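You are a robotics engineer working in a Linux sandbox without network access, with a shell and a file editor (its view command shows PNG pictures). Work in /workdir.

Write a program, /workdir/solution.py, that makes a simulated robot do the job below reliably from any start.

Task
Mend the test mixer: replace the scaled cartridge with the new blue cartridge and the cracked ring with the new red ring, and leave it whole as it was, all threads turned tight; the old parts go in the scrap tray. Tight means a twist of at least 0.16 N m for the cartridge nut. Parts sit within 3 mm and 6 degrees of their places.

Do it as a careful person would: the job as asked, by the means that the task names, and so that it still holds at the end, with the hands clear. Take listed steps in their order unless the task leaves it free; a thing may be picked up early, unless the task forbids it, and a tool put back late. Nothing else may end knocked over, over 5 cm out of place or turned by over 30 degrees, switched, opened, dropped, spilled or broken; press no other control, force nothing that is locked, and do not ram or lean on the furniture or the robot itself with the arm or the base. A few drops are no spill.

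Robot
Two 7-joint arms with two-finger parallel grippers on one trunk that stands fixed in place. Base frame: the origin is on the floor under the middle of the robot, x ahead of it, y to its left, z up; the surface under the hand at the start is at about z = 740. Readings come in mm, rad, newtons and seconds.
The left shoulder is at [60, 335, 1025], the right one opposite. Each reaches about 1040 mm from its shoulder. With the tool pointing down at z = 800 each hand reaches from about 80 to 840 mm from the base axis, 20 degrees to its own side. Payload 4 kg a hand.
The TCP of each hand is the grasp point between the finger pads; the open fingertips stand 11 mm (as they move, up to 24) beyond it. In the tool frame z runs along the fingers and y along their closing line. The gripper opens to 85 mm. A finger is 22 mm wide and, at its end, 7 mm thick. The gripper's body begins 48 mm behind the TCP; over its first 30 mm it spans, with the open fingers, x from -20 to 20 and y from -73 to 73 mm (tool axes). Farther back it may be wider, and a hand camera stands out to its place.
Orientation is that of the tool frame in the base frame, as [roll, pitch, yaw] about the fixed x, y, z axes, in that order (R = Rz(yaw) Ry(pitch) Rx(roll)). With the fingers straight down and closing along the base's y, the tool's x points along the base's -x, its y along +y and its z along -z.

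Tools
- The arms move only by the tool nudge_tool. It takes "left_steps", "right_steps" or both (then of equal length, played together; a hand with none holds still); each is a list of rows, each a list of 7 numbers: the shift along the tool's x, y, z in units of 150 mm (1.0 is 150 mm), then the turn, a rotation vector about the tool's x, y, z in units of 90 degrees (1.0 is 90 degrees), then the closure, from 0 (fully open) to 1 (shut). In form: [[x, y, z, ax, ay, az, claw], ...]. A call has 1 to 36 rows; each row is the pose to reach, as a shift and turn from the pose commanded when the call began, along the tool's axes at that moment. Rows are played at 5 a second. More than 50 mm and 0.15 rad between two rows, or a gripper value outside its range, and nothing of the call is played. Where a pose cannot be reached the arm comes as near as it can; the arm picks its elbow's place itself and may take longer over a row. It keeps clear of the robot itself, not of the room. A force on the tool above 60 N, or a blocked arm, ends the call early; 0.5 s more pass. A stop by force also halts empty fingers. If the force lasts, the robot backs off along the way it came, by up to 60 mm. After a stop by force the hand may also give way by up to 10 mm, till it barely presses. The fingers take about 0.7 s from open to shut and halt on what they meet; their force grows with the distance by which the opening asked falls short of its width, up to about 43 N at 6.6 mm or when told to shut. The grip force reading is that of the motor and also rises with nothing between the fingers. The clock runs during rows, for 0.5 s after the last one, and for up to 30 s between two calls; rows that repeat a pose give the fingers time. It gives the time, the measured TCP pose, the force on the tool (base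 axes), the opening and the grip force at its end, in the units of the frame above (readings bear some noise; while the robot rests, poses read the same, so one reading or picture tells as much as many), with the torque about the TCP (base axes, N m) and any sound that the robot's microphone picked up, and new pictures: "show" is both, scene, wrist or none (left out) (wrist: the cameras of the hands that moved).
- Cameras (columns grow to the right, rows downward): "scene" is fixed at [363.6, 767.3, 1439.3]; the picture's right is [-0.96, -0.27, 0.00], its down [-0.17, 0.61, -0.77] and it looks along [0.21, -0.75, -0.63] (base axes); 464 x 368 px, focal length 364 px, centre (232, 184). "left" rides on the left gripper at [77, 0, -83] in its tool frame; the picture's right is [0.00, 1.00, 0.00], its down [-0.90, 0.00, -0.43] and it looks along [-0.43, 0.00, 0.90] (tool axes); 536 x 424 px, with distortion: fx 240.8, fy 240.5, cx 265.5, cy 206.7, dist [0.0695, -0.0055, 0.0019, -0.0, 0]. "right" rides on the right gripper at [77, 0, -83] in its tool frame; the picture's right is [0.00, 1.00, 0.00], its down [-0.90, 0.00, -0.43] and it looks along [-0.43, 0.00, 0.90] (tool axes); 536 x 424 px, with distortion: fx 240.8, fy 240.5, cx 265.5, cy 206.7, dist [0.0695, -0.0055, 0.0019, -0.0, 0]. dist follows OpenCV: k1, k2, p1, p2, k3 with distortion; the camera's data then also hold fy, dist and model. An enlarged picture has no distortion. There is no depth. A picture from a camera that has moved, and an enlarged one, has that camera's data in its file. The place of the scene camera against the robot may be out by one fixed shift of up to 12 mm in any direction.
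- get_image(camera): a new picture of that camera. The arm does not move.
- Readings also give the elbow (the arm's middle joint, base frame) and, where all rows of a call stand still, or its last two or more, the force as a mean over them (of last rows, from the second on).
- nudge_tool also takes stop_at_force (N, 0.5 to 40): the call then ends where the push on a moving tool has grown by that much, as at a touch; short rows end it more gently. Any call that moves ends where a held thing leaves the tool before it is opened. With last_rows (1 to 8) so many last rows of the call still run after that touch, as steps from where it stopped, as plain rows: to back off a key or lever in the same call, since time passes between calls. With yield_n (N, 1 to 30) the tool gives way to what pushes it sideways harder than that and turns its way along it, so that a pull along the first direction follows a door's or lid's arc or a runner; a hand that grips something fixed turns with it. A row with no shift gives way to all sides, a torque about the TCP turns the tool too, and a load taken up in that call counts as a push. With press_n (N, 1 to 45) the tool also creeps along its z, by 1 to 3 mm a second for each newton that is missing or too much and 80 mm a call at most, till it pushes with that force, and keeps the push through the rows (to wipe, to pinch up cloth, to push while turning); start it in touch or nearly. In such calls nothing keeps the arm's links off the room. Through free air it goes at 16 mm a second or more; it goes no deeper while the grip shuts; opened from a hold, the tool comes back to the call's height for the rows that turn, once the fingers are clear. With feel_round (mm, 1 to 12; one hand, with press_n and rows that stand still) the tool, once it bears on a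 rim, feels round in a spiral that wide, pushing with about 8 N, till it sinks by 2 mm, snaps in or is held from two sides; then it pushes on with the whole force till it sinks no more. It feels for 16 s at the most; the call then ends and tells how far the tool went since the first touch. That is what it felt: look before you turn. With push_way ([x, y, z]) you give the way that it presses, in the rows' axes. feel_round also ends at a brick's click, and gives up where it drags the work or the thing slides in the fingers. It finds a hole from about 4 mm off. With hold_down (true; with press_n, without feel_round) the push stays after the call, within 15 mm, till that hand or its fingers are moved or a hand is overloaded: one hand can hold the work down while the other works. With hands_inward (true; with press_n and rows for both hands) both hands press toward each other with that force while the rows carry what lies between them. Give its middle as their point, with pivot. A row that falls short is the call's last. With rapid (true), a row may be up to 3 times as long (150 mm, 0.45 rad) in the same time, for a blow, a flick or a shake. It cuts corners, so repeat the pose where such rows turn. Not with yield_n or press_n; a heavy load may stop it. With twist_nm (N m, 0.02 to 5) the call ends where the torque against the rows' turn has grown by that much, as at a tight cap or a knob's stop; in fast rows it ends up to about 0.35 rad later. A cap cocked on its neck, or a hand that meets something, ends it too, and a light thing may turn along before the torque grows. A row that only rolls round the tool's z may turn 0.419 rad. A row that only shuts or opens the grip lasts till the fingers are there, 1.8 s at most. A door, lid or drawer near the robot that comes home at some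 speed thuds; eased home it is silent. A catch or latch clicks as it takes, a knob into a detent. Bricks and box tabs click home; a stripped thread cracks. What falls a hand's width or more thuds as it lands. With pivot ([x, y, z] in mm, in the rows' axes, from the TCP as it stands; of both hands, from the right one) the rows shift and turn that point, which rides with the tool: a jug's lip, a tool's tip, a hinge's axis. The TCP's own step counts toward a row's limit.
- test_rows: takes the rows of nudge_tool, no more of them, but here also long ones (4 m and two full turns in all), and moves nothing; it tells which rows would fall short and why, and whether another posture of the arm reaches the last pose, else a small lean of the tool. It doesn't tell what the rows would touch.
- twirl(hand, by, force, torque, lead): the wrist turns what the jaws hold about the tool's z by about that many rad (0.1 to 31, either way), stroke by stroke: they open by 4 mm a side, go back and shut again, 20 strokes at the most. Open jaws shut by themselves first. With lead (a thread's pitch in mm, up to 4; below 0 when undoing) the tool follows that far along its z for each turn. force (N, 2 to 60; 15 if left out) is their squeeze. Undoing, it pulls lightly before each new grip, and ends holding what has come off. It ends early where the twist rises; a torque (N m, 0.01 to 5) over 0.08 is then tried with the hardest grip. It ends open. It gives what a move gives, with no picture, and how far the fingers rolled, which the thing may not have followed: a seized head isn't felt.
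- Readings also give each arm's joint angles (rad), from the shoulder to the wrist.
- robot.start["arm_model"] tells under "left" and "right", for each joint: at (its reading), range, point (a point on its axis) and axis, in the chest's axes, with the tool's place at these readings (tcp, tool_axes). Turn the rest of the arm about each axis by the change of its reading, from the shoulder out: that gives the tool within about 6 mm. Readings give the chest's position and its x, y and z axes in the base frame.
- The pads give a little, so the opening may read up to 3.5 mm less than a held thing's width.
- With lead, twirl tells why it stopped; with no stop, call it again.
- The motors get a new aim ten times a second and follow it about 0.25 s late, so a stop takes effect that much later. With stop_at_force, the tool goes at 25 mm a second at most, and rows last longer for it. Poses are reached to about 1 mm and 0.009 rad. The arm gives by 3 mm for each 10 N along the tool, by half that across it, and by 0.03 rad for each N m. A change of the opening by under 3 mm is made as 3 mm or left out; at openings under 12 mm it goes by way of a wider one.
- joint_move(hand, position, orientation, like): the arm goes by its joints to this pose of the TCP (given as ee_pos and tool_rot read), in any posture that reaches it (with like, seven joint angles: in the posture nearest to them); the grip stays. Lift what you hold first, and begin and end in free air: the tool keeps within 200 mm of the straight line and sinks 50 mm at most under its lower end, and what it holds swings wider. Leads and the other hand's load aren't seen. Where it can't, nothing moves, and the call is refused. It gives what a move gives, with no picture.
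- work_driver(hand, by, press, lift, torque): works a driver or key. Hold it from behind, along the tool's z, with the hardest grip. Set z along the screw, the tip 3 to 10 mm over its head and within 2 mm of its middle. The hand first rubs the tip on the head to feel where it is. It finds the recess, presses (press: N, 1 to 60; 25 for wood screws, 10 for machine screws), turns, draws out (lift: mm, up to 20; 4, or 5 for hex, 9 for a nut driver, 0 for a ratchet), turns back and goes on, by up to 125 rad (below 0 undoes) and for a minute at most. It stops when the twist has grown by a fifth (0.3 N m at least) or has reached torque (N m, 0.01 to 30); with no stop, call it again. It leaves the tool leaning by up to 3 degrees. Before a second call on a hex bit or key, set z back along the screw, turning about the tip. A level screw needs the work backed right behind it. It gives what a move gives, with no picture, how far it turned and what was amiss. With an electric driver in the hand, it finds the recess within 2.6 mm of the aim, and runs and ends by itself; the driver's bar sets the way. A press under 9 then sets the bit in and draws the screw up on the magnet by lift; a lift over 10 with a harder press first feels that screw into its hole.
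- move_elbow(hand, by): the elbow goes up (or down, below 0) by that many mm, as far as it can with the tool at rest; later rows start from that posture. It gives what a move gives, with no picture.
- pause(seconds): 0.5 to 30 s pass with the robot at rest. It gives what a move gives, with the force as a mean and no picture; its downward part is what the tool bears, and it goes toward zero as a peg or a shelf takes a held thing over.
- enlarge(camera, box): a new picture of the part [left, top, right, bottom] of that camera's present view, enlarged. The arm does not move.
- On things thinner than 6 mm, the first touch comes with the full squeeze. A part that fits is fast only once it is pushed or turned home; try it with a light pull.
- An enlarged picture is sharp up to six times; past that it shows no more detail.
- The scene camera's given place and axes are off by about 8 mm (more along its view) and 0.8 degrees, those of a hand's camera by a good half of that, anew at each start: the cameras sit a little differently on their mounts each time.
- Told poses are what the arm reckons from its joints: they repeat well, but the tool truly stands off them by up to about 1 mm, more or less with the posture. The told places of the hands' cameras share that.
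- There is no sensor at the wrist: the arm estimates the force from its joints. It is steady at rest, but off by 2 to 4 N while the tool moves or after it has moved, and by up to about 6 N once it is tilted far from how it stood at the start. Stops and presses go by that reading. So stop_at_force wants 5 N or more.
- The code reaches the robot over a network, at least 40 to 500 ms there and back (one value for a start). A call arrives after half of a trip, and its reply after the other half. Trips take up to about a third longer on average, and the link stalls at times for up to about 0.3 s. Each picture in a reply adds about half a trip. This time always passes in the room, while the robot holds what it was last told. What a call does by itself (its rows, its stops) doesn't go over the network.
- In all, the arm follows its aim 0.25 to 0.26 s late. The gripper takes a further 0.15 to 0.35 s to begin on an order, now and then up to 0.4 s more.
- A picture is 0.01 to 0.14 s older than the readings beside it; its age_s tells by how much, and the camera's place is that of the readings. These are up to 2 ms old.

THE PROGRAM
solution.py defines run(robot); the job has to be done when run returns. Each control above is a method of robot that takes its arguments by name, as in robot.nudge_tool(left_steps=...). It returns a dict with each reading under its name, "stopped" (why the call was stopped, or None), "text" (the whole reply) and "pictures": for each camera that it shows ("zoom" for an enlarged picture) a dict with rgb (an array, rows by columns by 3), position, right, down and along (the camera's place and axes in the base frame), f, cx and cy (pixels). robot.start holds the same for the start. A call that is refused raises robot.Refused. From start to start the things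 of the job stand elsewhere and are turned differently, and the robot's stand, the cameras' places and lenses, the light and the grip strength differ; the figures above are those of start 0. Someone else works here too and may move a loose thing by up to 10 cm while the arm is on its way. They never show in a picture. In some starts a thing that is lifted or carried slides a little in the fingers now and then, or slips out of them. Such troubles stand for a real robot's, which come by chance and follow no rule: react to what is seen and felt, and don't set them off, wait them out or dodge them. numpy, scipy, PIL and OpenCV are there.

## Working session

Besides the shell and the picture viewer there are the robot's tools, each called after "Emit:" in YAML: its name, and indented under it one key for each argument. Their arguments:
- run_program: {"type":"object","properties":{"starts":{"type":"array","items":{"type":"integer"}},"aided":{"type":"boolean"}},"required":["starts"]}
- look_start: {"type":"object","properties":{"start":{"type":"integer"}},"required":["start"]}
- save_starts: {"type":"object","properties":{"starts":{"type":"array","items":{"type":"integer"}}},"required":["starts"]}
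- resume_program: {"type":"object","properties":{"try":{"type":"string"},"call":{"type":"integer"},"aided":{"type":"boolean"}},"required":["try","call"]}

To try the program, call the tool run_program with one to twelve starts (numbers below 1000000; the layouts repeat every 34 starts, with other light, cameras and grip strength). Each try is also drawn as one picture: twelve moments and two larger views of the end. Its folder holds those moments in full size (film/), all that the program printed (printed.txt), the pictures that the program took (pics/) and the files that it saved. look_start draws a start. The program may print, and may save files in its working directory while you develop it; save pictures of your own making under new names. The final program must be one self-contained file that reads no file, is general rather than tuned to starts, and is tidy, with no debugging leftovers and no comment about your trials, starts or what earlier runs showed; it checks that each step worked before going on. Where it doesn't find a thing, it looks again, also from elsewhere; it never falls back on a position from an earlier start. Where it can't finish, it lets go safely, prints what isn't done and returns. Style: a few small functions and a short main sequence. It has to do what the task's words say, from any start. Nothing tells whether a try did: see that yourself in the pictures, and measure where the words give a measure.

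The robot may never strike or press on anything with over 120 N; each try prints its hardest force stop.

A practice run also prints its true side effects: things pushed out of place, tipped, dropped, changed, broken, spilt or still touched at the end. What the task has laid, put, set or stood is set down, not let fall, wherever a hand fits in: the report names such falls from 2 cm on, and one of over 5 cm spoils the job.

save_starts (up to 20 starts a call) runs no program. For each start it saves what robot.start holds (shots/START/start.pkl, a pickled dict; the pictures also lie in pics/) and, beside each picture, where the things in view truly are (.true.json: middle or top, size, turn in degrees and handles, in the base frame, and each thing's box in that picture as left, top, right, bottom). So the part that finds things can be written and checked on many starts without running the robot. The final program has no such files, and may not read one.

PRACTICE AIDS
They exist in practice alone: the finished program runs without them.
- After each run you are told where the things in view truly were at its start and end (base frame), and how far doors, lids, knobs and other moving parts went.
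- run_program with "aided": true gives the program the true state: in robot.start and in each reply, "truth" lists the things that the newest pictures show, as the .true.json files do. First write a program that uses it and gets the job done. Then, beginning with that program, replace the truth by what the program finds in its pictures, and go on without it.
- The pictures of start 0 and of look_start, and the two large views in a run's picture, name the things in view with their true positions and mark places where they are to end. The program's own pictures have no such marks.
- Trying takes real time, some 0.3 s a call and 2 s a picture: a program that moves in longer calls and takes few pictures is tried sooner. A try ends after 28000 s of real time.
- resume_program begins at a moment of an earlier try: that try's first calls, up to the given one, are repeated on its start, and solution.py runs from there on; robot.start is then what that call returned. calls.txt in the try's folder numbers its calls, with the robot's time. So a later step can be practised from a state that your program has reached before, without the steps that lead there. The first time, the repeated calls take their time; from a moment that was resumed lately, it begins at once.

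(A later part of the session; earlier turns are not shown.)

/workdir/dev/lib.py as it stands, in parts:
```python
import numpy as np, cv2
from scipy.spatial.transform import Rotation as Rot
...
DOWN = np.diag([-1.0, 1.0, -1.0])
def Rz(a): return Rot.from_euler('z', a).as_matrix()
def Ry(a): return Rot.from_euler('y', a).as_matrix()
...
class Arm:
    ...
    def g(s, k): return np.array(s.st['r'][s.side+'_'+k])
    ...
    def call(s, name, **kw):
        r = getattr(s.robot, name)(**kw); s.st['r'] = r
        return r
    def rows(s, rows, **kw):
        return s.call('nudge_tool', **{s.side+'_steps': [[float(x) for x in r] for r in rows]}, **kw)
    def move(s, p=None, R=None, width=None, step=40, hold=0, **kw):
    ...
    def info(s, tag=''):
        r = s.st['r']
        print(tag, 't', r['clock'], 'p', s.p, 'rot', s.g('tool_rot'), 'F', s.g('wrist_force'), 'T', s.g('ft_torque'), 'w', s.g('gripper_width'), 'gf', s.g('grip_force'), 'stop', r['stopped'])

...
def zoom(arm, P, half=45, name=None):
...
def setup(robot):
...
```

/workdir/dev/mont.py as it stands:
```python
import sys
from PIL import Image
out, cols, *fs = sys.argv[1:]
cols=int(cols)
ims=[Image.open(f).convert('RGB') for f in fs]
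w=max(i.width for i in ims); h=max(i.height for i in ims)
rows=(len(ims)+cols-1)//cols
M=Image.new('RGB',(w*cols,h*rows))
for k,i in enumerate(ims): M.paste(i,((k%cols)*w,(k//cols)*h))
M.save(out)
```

View /tmp/a.png

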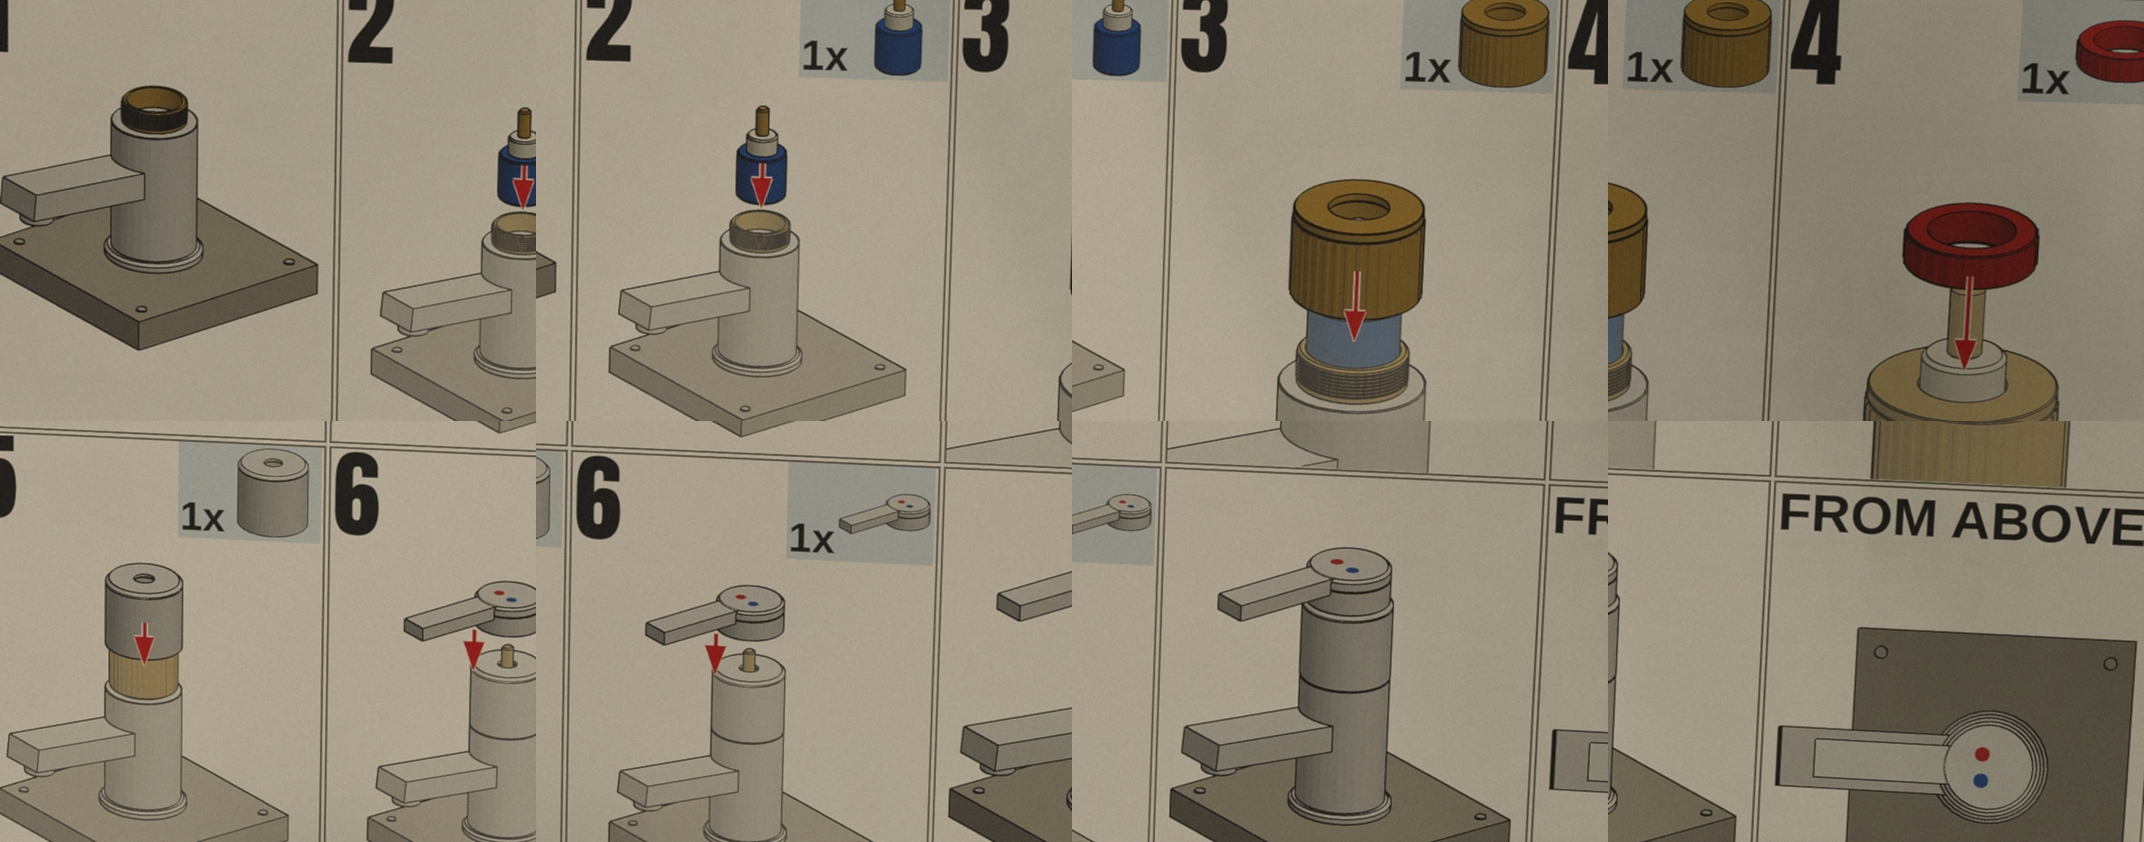

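View /tmp/b.png

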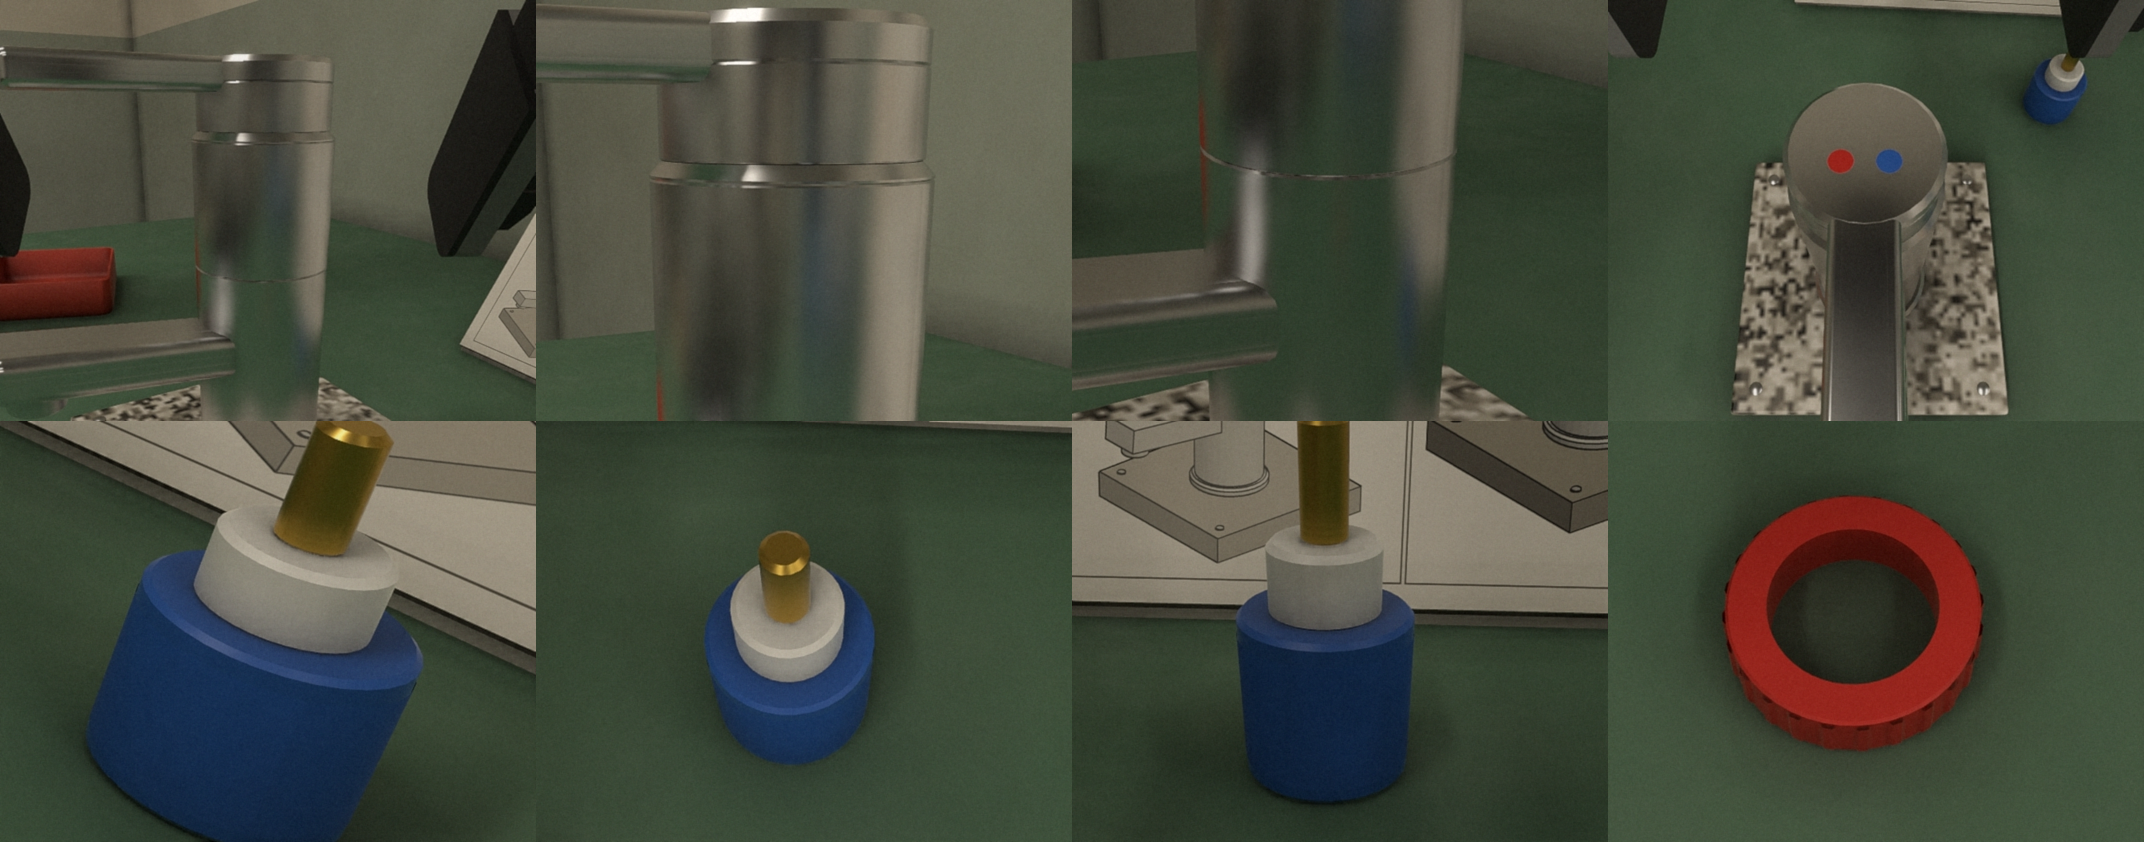

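```bash
cd /workdir; cat >> dev/lib.py <<'E'

def truth(st):
    for t in st['r'].get('truth',[]) or []:
        print('   ', {k:v for k,v in t.items() if k!='box'})
E
cat > dev/e1.py <<'E'
def run(robot):
    st,R,L=setup(robot)
    L.move([600,250,1000])
    L.move([620,150,880],Rz(-np.pi/2+0.25)@DOWN@Ry(-0.9)); L.info('L')
    R.move([630,0,1000],DOWN); R.info()
    R.move([630,0,927],DOWN); R.info()
    R.move(width=0,hold=3); R.info('grip')
    zoom(L,[630,0,900],90,'a0')
    for k in range(6):
        R.rows([[0,0,-2/150,0,0,0,1]]*2); R.info('pull')
    R.move(R.p+[0,0,40],show='both'); R.info('up'); truth(st)
    zoom(L,[630,0,930],90,'a1')
    R.move([500,-150,990],DOWN)
    zoom(L,[630,0,900],60,'a2')
    R.move([500,-150,780],DOWN)
    R.move([500,-150,750],DOWN,stop_at_force=6); R.info('down')
    R.move(width=85,hold=2); R.info('open')
    R.move([500,-150,850],DOWN,show='both'); truth(st)
    zoom(R,[480,-150,760],90,'a3')
    R.move([500,-150,980],DOWN)
    R.move([630,0,980],DOWN)
    zoom(R,[630,0,904],70,'a4')
    R.move([630,0,895],DOWN); R.info()
    R.move(width=0,hold=3); R.info('grip')
    for k in range(6):
        R.rows([[0,0,-2/150,0,0,0,1]]*2); R.info('pull')
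    R.move(R.p+[0,0,70],show='both'); R.info('up'); truth(st)
    zoom(L,[630,0,930],90,'a5')
    R.move([620,-220,980],DOWN)
    zoom(L,[630,0,885],60,'a6')
    R.move([620,-220,800],DOWN)
    R.move([620,-220,770],DOWN,stop_at_force=6); R.info('down')
    R.move(width=85,hold=2); R.info('open')
    R.move([620,-220,980],DOWN,show='both'); truth(st)
    R.move([630,0,960],DOWN,show='both'); truth(st)
    zoom(R,[630,0,895],60,'a7')
E
cat dev/lib.py dev/e1.py > solution.py
```

```text
(no output)
```

Emit:
run_program:
  starts: [0]
  aided: true

```text
start 0: the program ran to its end; ended at 67 s after 42 calls; force stops 0; side effects: none; picture: runs/006_start0/film.png
truly, at the start (base frame, mm): blue cartridge middle [760.0, -128.0, 774.0], turned 128.0 degrees; red ring middle [521.0, -303.0, 745.0], turned -178.0 degrees; tap shroud middle [630.0, 0.0, 878.0], turned -90.0 degrees; mixer lever middle [595.0, 0.0, 916.0], turned -90.0 degrees; scrap tray top [607.0, 352.0, 744.0], turned -110.0 degrees; scrap tray middle [607.0, 352.0, 757.0], turned -110.0 degrees
truly, at the end (base frame, mm): blue cartridge middle [760.0, -128.0, 774.0], turned 128.0 degrees; red ring middle [521.0, -303.0, 745.0], turned -178.0 degrees; cartridge nut middle [630.0, 0.0, 872.0], turned -90.0 degrees; tap shroud middle [620.0, -220.0, 766.0], turned -90.0 degrees; mixer lever middle [466.0, -150.0, 752.0], turned -90.0 degrees; scaled cartridge middle [630.0, 0.0, 886.0], turned -90.0 degrees; cracked ring middle [630.0, 0.0, 895.0], turned -90.0 degrees; scrap tray top [607.0, 352.0, 744.0], turned -110.0 degrees; scrap tray middle [607.0, 352.0, 757.0], turned -110.0 degrees; leaflet middle [935.0, -155.0, 873.0], turned -94.0 degrees
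'cartridge nut', 'centre': [630.0, 0.0, 872.0], 'size': [49.0, 49.0, 36.0], 'yaw': -90.0, 'tilt': 0, 'foot_top_z': [854.0, 890.0]}
    {'name': 'tap shroud', 'centre': [620.0, -220.0, 766.0], 'size': [56.0, 56.0, 52.0], 'yaw': -90.0, 'tilt': 0, 'foot_top_z': [740.0, 792.0]}
    {'name': 'mixer lever', 'centre': [466.0, -150.0, 752.0], 'size': [52.0, 121.0, 24.0], 'yaw': -90.0, 'tilt': 0, 'foot_top_z': [740.0, 764.0]}
    {'name': 'scaled cartridge', 'centre': [630.0, 0.0, 886.0], 'size': [35.0, 35.0, 67.0], 'yaw': -90.0, 'tilt': 0, 'foot_top_z': [852.0, 919.0]}
    {'name': 'cracked ring', 'centre': [630.0, 0.0, 895.0], 'size': [34.0, 34.0, 10.0], 'yaw': -90.0, 'tilt': 0, 'foot_top_z': [890.0, 900.0]}
    {'name': 'scrap tray', 'top': [607.0, 352.0, 744.0], 'size': [122.0, 112.0], 'yaw': -110.0}
    {'name': 'scrap tray', 'centre': [607.0, 352.0, 757.0], 'size': [130.0, 120.0, 35.0], 'yaw': -110.0, 'tilt': 0, 'foot_top_z': [740.0, 775.0]}
    {'name': 'leaflet', 'centre': [935.0, -155.0, 873.0], 'size': [420.0, 193.0, 265.0], 'yaw': -94.0, 'tilt': 0, 'foot_top_z': [740.0, 1005.0]}
    {'name': 'blue cartridge', 'centre': [760.0, -128.0, 774.0], 'size': [35.0, 35.0, 67.0], 'yaw': 128.0, 'tilt': 0, 'foot_top_z': [740.0, 807.0]}
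    {'name': 'red ring', 'centre': [521.0, -303.0, 745.0], 'size': [34.0, 34.0, 10.0], 'yaw': -178.0, 'tilt': 0, 'foot_top_z': [740.0, 750.0]}
    {'name': 'cartridge nut', 'centre': [630.0, 0.0, 872.0], 'size': [49.0, 49.0, 36.0], 'yaw': -90.0, 'tilt': 0, 'foot_top_z': [854.0, 890.0]}
    {'name': 'tap shroud', 'centre': [620.0, -220.0, 766.0], 'size': [56.0, 56.0, 52.0], 'yaw': -90.0, 'tilt': 0, 'foot_top_z': [740.0, 792.0]}
    {'name': 'mixer lever', 'centre': [466.0, -150.0, 752.0], 'size': [52.0, 121.0, 24.0], 'yaw': -90.0, 'tilt': 0, 'foot_top_z': [740.0, 764.0]}
    {'name': 'scaled cartridge', 'centre': [630.0, 0.0, 886.0], 'size': [35.0, 35.0, 67.0], 'yaw': -90.0, 'tilt': 0, 'foot_top_z': [852.0, 919.0]}
    {'name': 'cracked ring', 'centre': [630.0, 0.0, 895.0], 'size': [34.0, 34.0, 10.0], 'yaw': -90.0, 'tilt': 0, 'foot_top_z': [890.0, 900.0]}
    {'name': 'scrap tray', 'top': [607.0, 352.0, 744.0], 'size': [122.0, 112.0], 'yaw': -110.0}
    {'name': 'scrap tray', 'centre': [607.0, 352.0, 757.0], 'size': [130.0, 120.0, 35.0], 'yaw': -110.0, 'tilt': 0, 'foot_top_z': [740.0, 775.0]}
    {'name': 'leaflet', 'centre': [935.0, -155.0, 873.0], 'size': [420.0, 193.0, 265.0], 'yaw': -94.0, 'tilt': 0, 'foot_top_z': [740.0, 1005.0]}
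```

```bash
cd /workdir/runs/006_start0; grep -v "^    {" printed.txt; python3 ../../dev/mont.py /tmp/a.png 4 a?.png
```

```text
L t 6.7 p [615.1 175.6 909.4] rot [-2.993  0.682  2.234] F [-2.3  0.5  1.5] T [-0.06 -0.22  0.25] w 85.2 gf 0.1 stop None
 t 9.3 p [ 6.297e+02 -3.000e-01  9.999e+02] rot [-3.142  0.    -3.14 ] F [ 0.7 -1.6 -0.4] T [ 0.26  0.03 -0.03] w 85.2 gf 0.1 stop None
 t 10.6 p [6.307e+02 9.000e-01 9.275e+02] rot [-3.142  0.004 -3.14 ] F [-0.1 -0.9  0.3] T [ 0.33 -0.09 -0.07] w 85.2 gf 0.1 stop None
grip t 12.7 p [6.302e+02 4.000e-01 9.272e+02] rot [-3.142e+00  2.000e-03 -3.140e+00] F [ 0.  -0.3  0.7] T [ 0.12 -0.05 -0.02] w 51.6 gf 41.9 stop None
pull t 14.5 p [6.302e+02 4.000e-01 9.272e+02] rot [-3.142e+00  2.000e-03 -3.140e+00] F [ 0.5 -0.2 -3.2] T [ 0.15 -0.05 -0.02] w 51.6 gf 42.5 stop None
pull t 15.8 p [6.302e+02 4.000e-01 9.272e+02] rot [-3.142e+00  2.000e-03 -3.140e+00] F [ 0.1  0.  -8.8] T [ 0.14 -0.09 -0.02] w 51.6 gf 42.4 stop None
pull t 17.7 p [6.304e+02 5.000e-01 9.328e+02] rot [-3.142e+00  2.000e-03 -3.140e+00] F [-0.4 -2.3 -1.9] T [ 0.41 -0.11 -0.07] w 51.6 gf 42.2 stop None
pull t 19.7 p [6.304e+02 6.000e-01 9.351e+02] rot [-3.142  0.004 -3.14 ] F [-0.1 -0.9 -2. ] T [ 0.21 -0.13  0.04] w 51.6 gf 41.9 stop None
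pull t 21.0 p [6.305e+02 5.000e-01 9.373e+02] rot [-3.142  0.004 -3.14 ] F [ 0.  -2.1 -2.6] T [ 0.45 -0.09 -0.02] w 51.6 gf 41.8 stop None
pull t 22.2 p [6.305e+02 4.000e-01 9.392e+02] rot [-3.142  0.004 -3.14 ] F [ 1.  -2.5 -3.1] T [ 0.43  0.06 -0.02] w 51.6 gf 41.5 stop None
up t 23.1 p [629.7  -0.  978.1] rot [-3.14  0.   -3.14] F [ 1.1  0.4 -2.9] T [ 0.02  0.13 -0.03] w 51.6 gf 42.7 stop None
down t 30.6 p [ 501.  -149.6  762.5] rot [-3.141e+00 -2.000e-03 -3.140e+00] F [ 1.1 -1.6  1.6] T [ 0.37  0.1  -0.13] w 51.6 gf 42.3 stop stopped in row 1 (right hand): the force on the tool changed by as much as was asked; the commanded pose now lies on the row's line, as far along as the tool got
open t 32.6 p [ 501.1 -149.6  762.5] rot [-3.141e+00 -2.000e-03 -3.140e+00] F [ 1.8 -1.4  1.5] T [ 0.38  0.14 -0.13] w 84.7 gf 0.0 stop None
 t 40.6 p [6.307e+02 2.000e-01 8.967e+02] rot [-3.138  0.     3.136] F [-0.1 -0.4 -0.7] T [ 0.1   0.01 -0.02] w 84.7 gf 0.2 stop None
grip t 42.8 p [6.297e+02 4.000e-01 8.957e+02] rot [-3.14e+00 -2.00e-03 -3.14e+00] F [-0.6 -0.1 -0.2] T [ 0.08 -0.1  -0.03] w 55.7 gf 43.2 stop None
pull t 44.0 p [6.297e+02 4.000e-01 8.957e+02] rot [-3.14e+00 -2.00e-03 -3.14e+00] F [-0.1  0.  -4.4] T [ 0.13 -0.15 -0.04] w 55.7 gf 42.8 stop None
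pull t 45.2 p [ 6.304e+02 -2.000e-01  8.999e+02] rot [ 3.142  0.    -3.14 ] F [ 1.2  0.4 -2.1] T [ 0.08  0.09 -0.05] w 55.7 gf 42.8 stop None
pull t 46.4 p [ 6.301e+02 -2.000e-01  9.017e+02] rot [-3.14e+00 -2.00e-03 -3.14e+00] F [ 0.6 -0.4 -1.7] T [ 0.17  0.08 -0.1 ] w 55.7 gf 43.3 stop None
pull t 47.6 p [ 6.303e+02 -1.000e-01  9.033e+02] rot [-3.14e+00 -2.00e-03 -3.14e+00] F [ 0.2 -0.3 -1.6] T [ 0.11  0.05 -0.16] w 55.7 gf 42.9 stop None
pull t 48.8 p [6.303e+02 1.000e-01 9.053e+02] rot [ 3.142e+00 -2.000e-03 -3.140e+00] F [-0.1  0.3 -1.7] T [-0.05 -0.09 -0.14] w 55.7 gf 43.1 stop None
pull t 50.0 p [630.3  -0.  907.2] rot [ 3.142  0.    -3.14 ] F [ 0.8 -0.6 -1.8] T [ 0.11  0.03 -0.08] w 55.7 gf 42.1 stop None
up t 51.3 p [ 6.296e+02 -3.000e-01  9.776e+02] rot [ 3.142e+00 -2.000e-03 -3.140e+00] F [ 0.1 -0.1  0. ] T [ 0.05  0.   -0.01] w 55.7 gf 42.2 stop None
down t 59.6 p [ 620.3 -219.3  783.2] rot [ 3.141e+00  2.000e-03 -3.140e+00] F [-0.3  0.1  0.5] T [ 0.06 -0.04 -0.02] w 55.7 gf 42.9 stop stopped in row 1 (right hand): the force on the tool changed by as much as was asked; the commanded pose now lies on the row's line, as far along as the tool got
open t 61.4 p [ 620.3 -219.3  783.2] rot [ 3.141e+00  2.000e-03 -3.140e+00] F [-0.3  0.1  0.4] T [ 0.05 -0.06 -0.02] w 85.2 gf 0.1 stop None
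```

View /tmp/a.png

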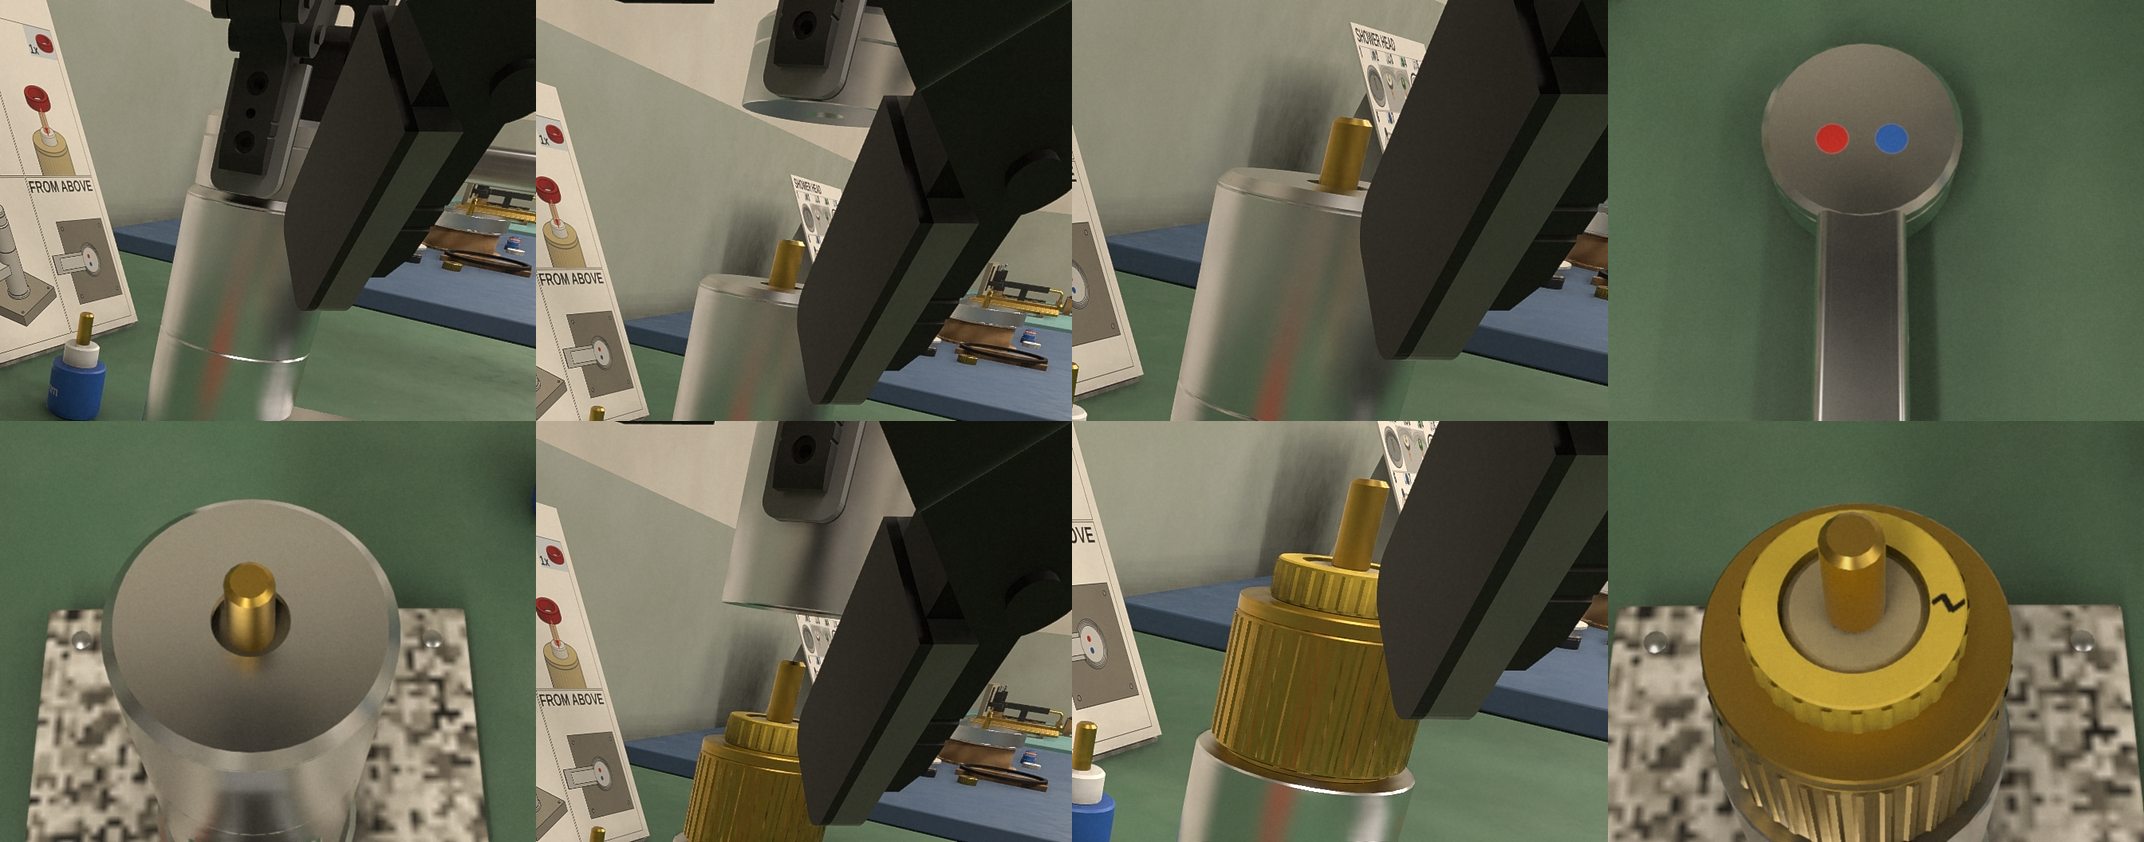

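```bash
cd /workdir; tail -3 runs/006_start0/calls.txt; sed -i 's/^import numpy as np, cv2/import numpy as np, cv2\nnp.set_printoptions(suppress=True, precision=3)/' dev/lib.py
python3 - <<'E'
s=open('/workdir/dev/lib.py').read()
s=s[:s.index('def truth')]+'''def truth(st, *names):
    for t in st['r'].get('truth',[]) or []:
        if any(n in t['name'] for n in names) and 'centre' in t:
            print('    TRUE', t['name'], t['centre'], t['yaw'], t['tilt'], t['foot_top_z'])
'''
open('/workdir/dev/lib.py','w').write(s)
E
cat > dev/e1.py <<'E'
def run(robot):
    st,R,L=setup(robot)
    L.move([630,170,890],Rz(-np.pi/2+0.0)@DOWN@Ry(-0.7)); L.info('L')
    R.move([630,0,960],DOWN,width=55)
    R.move([630,0,915.5],DOWN,hold=1); R.info()
    R.move(width=0,hold=3); R.info('grip')
    zoom(L,[630,0,890],70,'a0')
    for k in range(5):
        R.rows([[0,0,-1.5/150,0,0,0,1]]*2); R.info('pull')
    R.move(R.p+[0,0,40],show='both'); R.info('up'); truth(st,'cracked')
    zoom(R,R.p-[0,0,20],70,'a1')
    R.move([450,-60,960],DOWN)
    R.move([450,-60,785],DOWN)
    R.move([450,-60,755],DOWN,stop_at_force=6); R.info('down')
    R.move(width=85,hold=2); R.info('open')
    R.move([450,-60,960],DOWN)
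    R.move([630,0,960],DOWN)
    zoom(R,[630,0,890],60,'a2')
    R.move([630,0,888],DOWN,hold=1); R.info()
    for k in range(6):
        r=R.call('twirl',hand='right',by=-6.28,force=40,lead=-1.5,torque=1.0); R.info('twirl'); print(r['text'].split('left_ee_pos')[0], r['text'].split('chest axes')[1])
        zoom(L,[630,0,870],70,f'b{k}')
        if R.g('gripper_width')<52: break
    print(r['text'])
E
cat dev/lib.py dev/e1.py > solution.py
```

```text
40 63.3 s nudge_tool
41 66.3 s nudge_tool
42 66.9 s enlarge
```

Emit:
resume_program:
  try: "006_start0"
  call: 41
  aided: true

```text
start 0: the program ran to its end; ended at 240 s after 28 calls; force stops 0; side effects: hk nut is still touched; picture: runs/007_start0/film.png
truly, at the start (base frame, mm): blue cartridge middle [760.0, -128.0, 774.0], turned 128.0 degrees; red ring middle [521.0, -303.0, 745.0], turned -178.0 degrees; tap shroud middle [630.0, 0.0, 878.0], turned -90.0 degrees; mixer lever middle [595.0, 0.0, 916.0], turned -90.0 degrees; scrap tray top [607.0, 352.0, 744.0], turned -110.0 degrees; scrap tray middle [607.0, 352.0, 757.0], turned -110.0 degrees
truly, at the end (base frame, mm): blue cartridge middle [760.0, -128.0, 774.0], turned 128.0 degrees; red ring middle [521.0, -303.0, 745.0], turned -178.0 degrees; cartridge nut middle [630.0, -1.0, 882.0], turned 109.0 degrees; tap shroud middle [620.0, -220.0, 766.0], turned -90.0 degrees; mixer lever middle [466.0, -150.0, 752.0], turned -90.0 degrees; scaled cartridge middle [630.0, 0.0, 886.0], turned -90.0 degrees; cracked ring middle [451.0, -62.0, 745.0], turned -90.0 degrees; scrap tray top [607.0, 352.0, 744.0], turned -110.0 degrees; scrap tray middle [607.0, 352.0, 757.0], turned -110.0 degrees; leaflet middle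 [935.0, -155.0, 873.0], turned -94.0 degrees
 963. ] rot [3.14 0.   3.14] F [-0.3 -0.5  0.5] T [ 0.19 -0.17  0.07] w 33.1 gf 42.7 stop None
    TRUE cracked ring [631.0, 0.0, 942.0] -90.0 0 [938.0, 947.0]
down t 87.9 p [450.3 -61.1 764.7] rot [-3.141 -0.003 -3.141] F [ 0.6 -1.1  1.6] T [ 0.27 -0.01 -0.02] w 33.1 gf 42.6 stop stopped in row 1 (right hand): the force on the tool changed by as much as was asked; the commanded pose now lies on the row's line, as far along as the tool got
open t 89.9 p [450.1 -60.4 765. ] rot [-3.133 -0.001  3.14 ] F [ 0.8 -1.1  0.3] T [ 0.19  0.02 -0.02] w 85.2 gf 0.1 stop None
 t 96.0 p [630.3  -0.2 887.6] rot [ 3.14   0.001 -3.141] F [-0.3 -0.9 -1.2] T [ 0.18 -0.09  0.04] w 85.2 gf 0.0 stop None
twirl t 136.1 p [630.1   0.4 890.1] rot [3.136 0.007 3.142] F [-0.4 -1.2 -0.9] T [ 0.31 -0.07 -0.07] w 72.7 gf 0.0 stop None
clock: 136.1
 : [[1.0, 0.0, 0.0], [0.0, 1.0, 0.0], [0.0, 0.0, 1.0]]
fingers rolled: -6.283
strokes: 3
twirl t 177.2 p [630.4   0.2 892.1] rot [3.141 0.002 3.136] F [ 0.  -1.  -0.9] T [ 0.08 -0.18 -0.06] w 72.7 gf 0.1 stop None
clock: 177.2
 : [[1.0, 0.0, 0.0], [0.0, 1.0, 0.0], [0.0, 0.0, 1.0]]
fingers rolled: -6.283
strokes: 3
twirl t 218.3 p [630.3   0.4 894.1] rot [-3.141  0.     3.135] F [ 1.5 -1.4 -0.2] T [ 0.33  0.25 -0.1 ] w 72.7 gf 0.0 stop None
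clock: 218.3
 : [[1.0, 0.0, 0.0], [0.0, 1.0, 0.0], [0.0, 0.0, 1.0]]
fingers rolled: -6.283
strokes: 3
twirl t 239.9 p [630.6  -0.3 898.6] rot [ 3.136  0.003 -2.801] F [ 0.9  0.5 -1.5] T [ 0.    0.07 -0.07] w 48.7 gf 43.1 stop it has come off its thread and is still held
clock: 239.9
 : [[1.0, 0.0, 0.0], [0.0, 1.0, 0.0], [0.0, 0.0, 1.0]]
fingers rolled: -3.491
strokes: 2
stopped: it has come off its thread and is still held
clock: 239.9
left_ee_pos: [614.9, 176.1, 908.7]
left_tool_rot: [-2.993, 0.681, 2.236]
left_wrist_force: [-2.2, 1.6, 1.6]
left_ft_torque: [-0.14, -0.41, 0.03]
left_gripper_width: 85.2
left_grip_force: 0.1
left_joint angles: [-0.621, 1.682, -2.087, 1.689, 1.555, 1.403, 3.063]
left_elbow: [391.9, 586.1, 984.1]
right_ee_pos: [630.6, -0.3, 898.6]
right_tool_rot: [3.136, 0.003, -2.801]
right_wrist_force: [0.9, 0.5, -1.5]
right_ft_torque: [0.0, 0.07, -0.07]
right_gripper_width: 48.7
right_grip_force: 43.1
right_joint angles: [0.354, 1.03, -0.543, 0.752, 0.459, 1.442, 2.766]
right_elbow: [399.0, -212.1, 1244.9]
chest position: [0.0, -0.1, 1024.7]
chest axes: [[1.0, 0.0, 0.0], [0.0, 1.0, 0.0], [0.0, 0.0, 1.0]]
fingers rolled: -3.491
strokes: 2
stopped: it has come off its thread and is still held
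```

```bash
cd /workdir/runs/007_start0; head -14 printed.txt; tail -4 calls.txt; python3 ../../dev/mont.py /tmp/a.png 4 a?.png b?.png
```

```text
L t 67.7 p [614.9 176.1 908.8] rot [-2.993  0.681  2.236] F [-1.8  1.1  1.8] T [-0.05 -0.26  0.05] w 85.2 gf 0.2 stop None
 t 71.3 p [629.3  -0.4 915.2] rot [3.14 0.   3.14] F [ 2.  -0.8 -0.4] T [ 0.22  0.14 -0.1 ] w 55.2 gf 0.1 stop None
grip t 73.5 p [629.2  -0.4 915.3] rot [3.14 0.   3.14] F [ 1.7 -0.7 -0.3] T [ 0.23  0.11 -0.1 ] w 33.1 gf 43.0 stop None
pull t 75.3 p [629.9  -0.  916.4] rot [3.14 0.   3.14] F [ 0.8 -0.7 -1.5] T [ 0.22  0.03 -0.19] w 33.1 gf 42.8 stop None
pull t 76.5 p [629.9  -0.1 918.3] rot [3.14 0.   3.14] F [ 0.6 -0.7 -1.3] T [ 0.26  0.02 -0.15] w 33.1 gf 42.5 stop None
pull t 77.7 p [629.9  -0.1 919.7] rot [3.14 0.   3.14] F [ 0.5 -1.2 -1.3] T [ 0.34  0.04 -0.1 ] w 33.1 gf 43.1 stop None
pull t 79.0 p [629.8  -0.4 921.1] rot [3.14 0.   3.14] F [ 0.2 -0.4 -1.2] T [ 0.27  0.03 -0.15] w 33.1 gf 42.8 stop None
pull t 80.2 p [629.7  -0.3 922.5] rot [3.14 0.   3.14] F [ 0.8 -0.2 -1.4] T [ 0.21  0.11 -0.09] w 33.1 gf 43.3 stop None
up t 81.2 p [629.8   0.4 963. ] rot [3.14 0.   3.14] F [-0.3 -0.5  0.5] T [ 0.19 -0.17  0.07] w 33.1 gf 42.7 stop None
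    TRUE cracked ring [631.0, 0.0, 942.0] -90.0 0 [938.0, 947.0]
down t 87.9 p [450.3 -61.1 764.7] rot [-3.141 -0.003 -3.141] F [ 0.6 -1.1  1.6] T [ 0.27 -0.01 -0.02] w 33.1 gf 42.6 stop stopped in row 1 (right hand): the force on the tool changed by as much as was asked; the commanded pose now lies on the row's line, as far along as the tool got
open t 89.9 p [450.1 -60.4 765. ] rot [-3.133 -0.001  3.14 ] F [ 0.8 -1.1  0.3] T [ 0.19  0.02 -0.02] w 85.2 gf 0.1 stop None
 t 96.0 p [630.3  -0.2 887.6] rot [ 3.14   0.001 -3.141] F [-0.3 -0.9 -1.2] T [ 0.18 -0.09  0.04] w 85.2 gf 0.0 stop None
twirl t 136.1 p [630.1   0.4 890.1] rot [3.136 0.007 3.142] F [-0.4 -1.2 -0.9] T [ 0.31 -0.07 -0.07] w 72.7 gf 0.0 stop None
66 218.3 s twirl
67 218.6 s enlarge
68 239.9 s twirl
69 240.2 s enlarge
```

View /tmp/a.png

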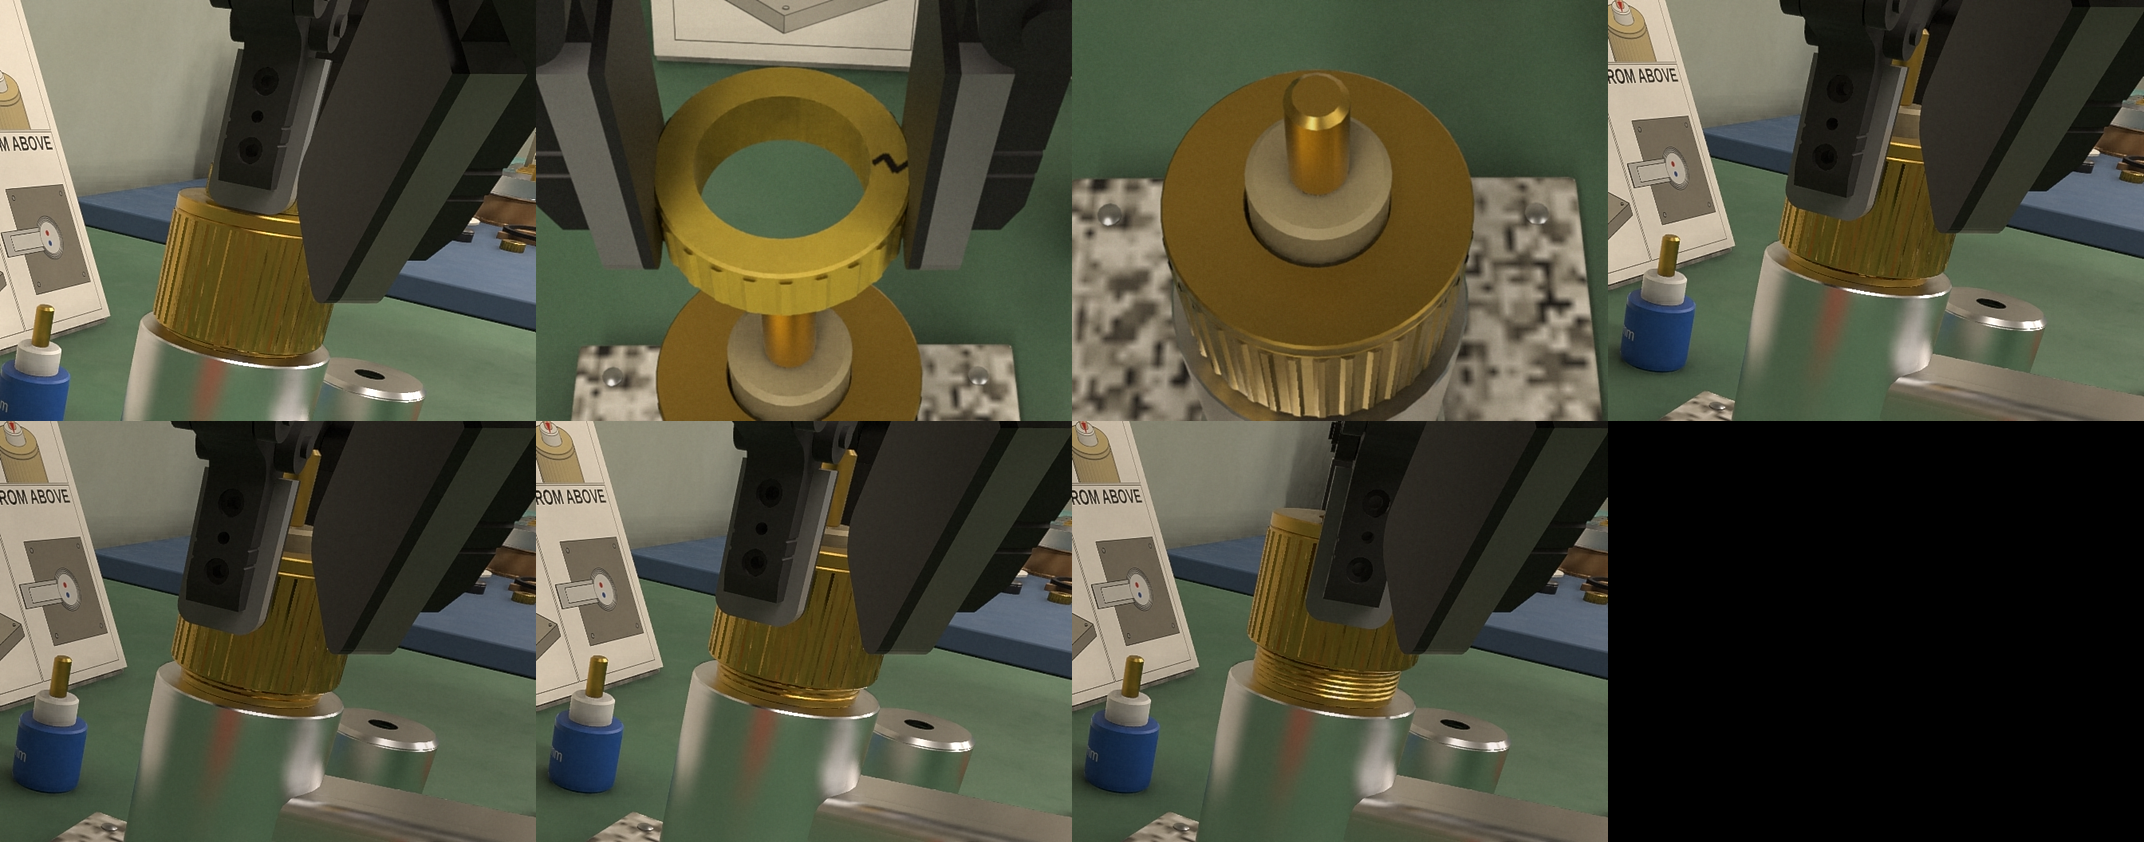

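```bash
cd /workdir; cat > dev/e1.py <<'E'
def run(robot):
    st,R,L=setup(robot)
    R.claw=1
    R.move(R.p+[0,0,65],show='both'); R.info('up'); truth(st,'nut')
    zoom(L,[630,0,885],60,'a0')
    zoom(R,R.p-[0,0,10],90,'a1')
    R.move([430,-240,960],DOWN)
    R.move([430,-240,790],DOWN)
    R.move([430,-240,760],DOWN,stop_at_force=6); R.info('down')
    R.move(width=85,hold=2); R.info('open')
    R.move([430,-240,830],DOWN)
    zoom(R,[430,-240,776],70,'a2')
    R.move([450,-200,960],DOWN)
    R.move([630,0,960],DOWN)
    zoom(R,[630,0,890],60,'a3')
    R.move([630,0,893],DOWN,hold=1,width=60); R.info()
    R.move(width=0,hold=3); R.info('grip')
    for k in range(12):
        R.rows([[0,0,-1.5/150,0,0,0,1]]*2); R.info('pull')
    R.move(R.p+[0,0,40],show='both'); R.info('up'); truth(st,'scaled')
    zoom(L,[630,0,885],70,'a4')
    zoom(R,R.p-[0,0,10],90,'a5')
    R.move([400,0,960],DOWN)
    zoom(L,[630,0,865],50,'a6')
    R.move([400,0,800],DOWN)
    R.move([400,0,765],DOWN,stop_at_force=6); R.info('down')
    R.move(width=85,hold=2); R.info('open')
    R.move([400,0,960],DOWN)
    R.move([660,0,930],DOWN)
    zoom(R,[630,0,865],70,'a7')
E
cat dev/lib.py dev/e1.py > solution.py
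```

```text
(no output)
```

Emit:
resume_program:
  try: "007_start0"
  call: 68
  aided: true

```text
start 0: the program ran to its end; ended at 292 s after 37 calls; force stops 0; side effects: none; picture: runs/008_start0/film.png
truly, at the start (base frame, mm): blue cartridge middle [760.0, -128.0, 774.0], turned 128.0 degrees; red ring middle [521.0, -303.0, 745.0], turned -178.0 degrees; tap shroud middle [630.0, 0.0, 878.0], turned -90.0 degrees; mixer lever middle [595.0, 0.0, 916.0], turned -90.0 degrees; scrap tray top [607.0, 352.0, 744.0], turned -110.0 degrees; scrap tray middle [607.0, 352.0, 757.0], turned -110.0 degrees
truly, at the end (base frame, mm): blue cartridge middle [760.0, -128.0, 774.0], turned 128.0 degrees; red ring middle [521.0, -303.0, 745.0], turned -178.0 degrees; cartridge nut middle [430.0, -240.0, 758.0], turned 89.0 degrees; tap shroud middle [620.0, -220.0, 766.0], turned -90.0 degrees; mixer lever middle [466.0, -150.0, 752.0], turned -90.0 degrees; scaled cartridge middle [401.0, 0.0, 774.0], turned -90.0 degrees; cracked ring middle [451.0, -62.0, 745.0], turned -90.0 degrees; scrap tray top [607.0, 352.0, 744.0], turned -110.0 degrees; scrap tray middle [607.0, 352.0, 757.0], turned -110.0 degrees; leaflet middle [935.0, -155.0, 873.0], turned -94.0 degrees
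 -240.1  775.4] rot [-3.14   0.    -3.138] F [ 0.2 -1.5  2. ] T [0.38 0.11 0.02] w 84.7 gf 0.0 stop None
 t 259.1 p [629.7  -0.7 892.1] rot [ 3.14   0.002 -3.14 ] F [ 0.5 -0.6  0.9] T [ 0.14 -0.02 -0.16] w 60.0 gf 0.1 stop None
grip t 261.1 p [629.9  -0.3 893. ] rot [ 3.14   0.002 -3.14 ] F [ 0.6 -0.8  1.2] T [ 0.17 -0.02 -0.17] w 34.8 gf 42.2 stop None
pull t 262.3 p [629.9  -0.8 893.8] rot [ 3.138  0.002 -3.14 ] F [ 0.6 -0.9  0.5] T [ 0.21  0.06 -0.21] w 34.8 gf 42.8 stop None
pull t 263.5 p [630.   -0.7 895.8] rot [ 3.138  0.002 -3.14 ] F [-0.1 -1.7 -0.8] T [ 0.34 -0.07 -0.12] w 34.8 gf 42.3 stop None
pull t 264.7 p [629.9  -0.7 897.1] rot [ 3.138  0.002 -3.14 ] F [ 0.3 -1.7 -1.2] T [ 0.38  0.   -0.06] w 34.8 gf 42.5 stop None
pull t 265.9 p [629.8  -0.5 898.9] rot [ 3.138  0.002 -3.14 ] F [-0.8 -2.4 -1.6] T [ 0.37 -0.16 -0.05] w 34.8 gf 42.1 stop None
pull t 267.1 p [629.9  -0.6 900.2] rot [ 3.138  0.002 -3.14 ] F [ 0.1 -1.4 -1.4] T [ 0.28 -0.03 -0.03] w 34.8 gf 42.2 stop None
pull t 268.3 p [630.1  -0.5 901.2] rot [ 3.138  0.002 -3.14 ] F [ 0.3 -1.5 -1.8] T [ 0.32 -0.02 -0.07] w 34.8 gf 42.4 stop None
pull t 269.5 p [629.9  -0.5 903.4] rot [ 3.138  0.002 -3.14 ] F [ 0.4 -1.1 -2.7] T [ 0.19 -0.04 -0.14] w 34.8 gf 42.7 stop None
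pull t 270.7 p [630.   -0.6 904.7] rot [ 3.14   0.002 -3.14 ] F [ 0.4 -1.4 -2.8] T [ 0.3   0.03 -0.09] w 34.8 gf 42.2 stop None
pull t 271.9 p [631.   -0.2 906.2] rot [ 3.138  0.002 -3.14 ] F [-1.5 -1.2 -1.4] T [ 0.18 -0.27  0.02] w 34.8 gf 42.2 stop None
pull t 273.1 p [630.8  -0.5 908. ] rot [ 3.138  0.002 -3.14 ] F [-0.2 -0.9 -2.1] T [ 0.18 -0.15 -0.05] w 34.8 gf 42.8 stop None
pull t 274.3 p [630.6  -0.4 909.6] rot [ 3.138  0.002 -3.14 ] F [-0.2 -1.1 -2.5] T [ 0.22 -0.15 -0.04] w 34.8 gf 42.2 stop None
pull t 275.5 p [630.7  -0.3 911.3] rot [ 3.138  0.002 -3.14 ] F [-0.6 -0.2 -2.7] T [ 0.04 -0.18 -0.06] w 34.8 gf 42.6 stop None
up t 276.7 p [630.6  -0.6 949.9] rot [ 3.14  -0.005 -3.14 ] F [ 0.6 -1.  -1. ] T [ 0.27  0.07 -0.07] w 34.8 gf 42.1 stop None
    TRUE scaled cartridge [631.0, -1.0, 942.0] -90.0 0 [909.0, 976.0]
down t 284.8 p [400.4   0.3 780.4] rot [ 3.14   0.001 -3.141] F [ 0.2 -0.3  1.9] T [-0.03  0.04 -0.06] w 34.8 gf 42.2 stop stopped in row 1 (right hand): the force on the tool changed by as much as was asked; the commanded pose now lies on the row's line, as far along as the tool got
open t 287.0 p [400.4   0.3 780.4] rot [ 3.14   0.001 -3.141] F [ 0.2 -0.2  1.5] T [-0.01  0.02 -0.06] w 85.2 gf 0.1 stop None
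```

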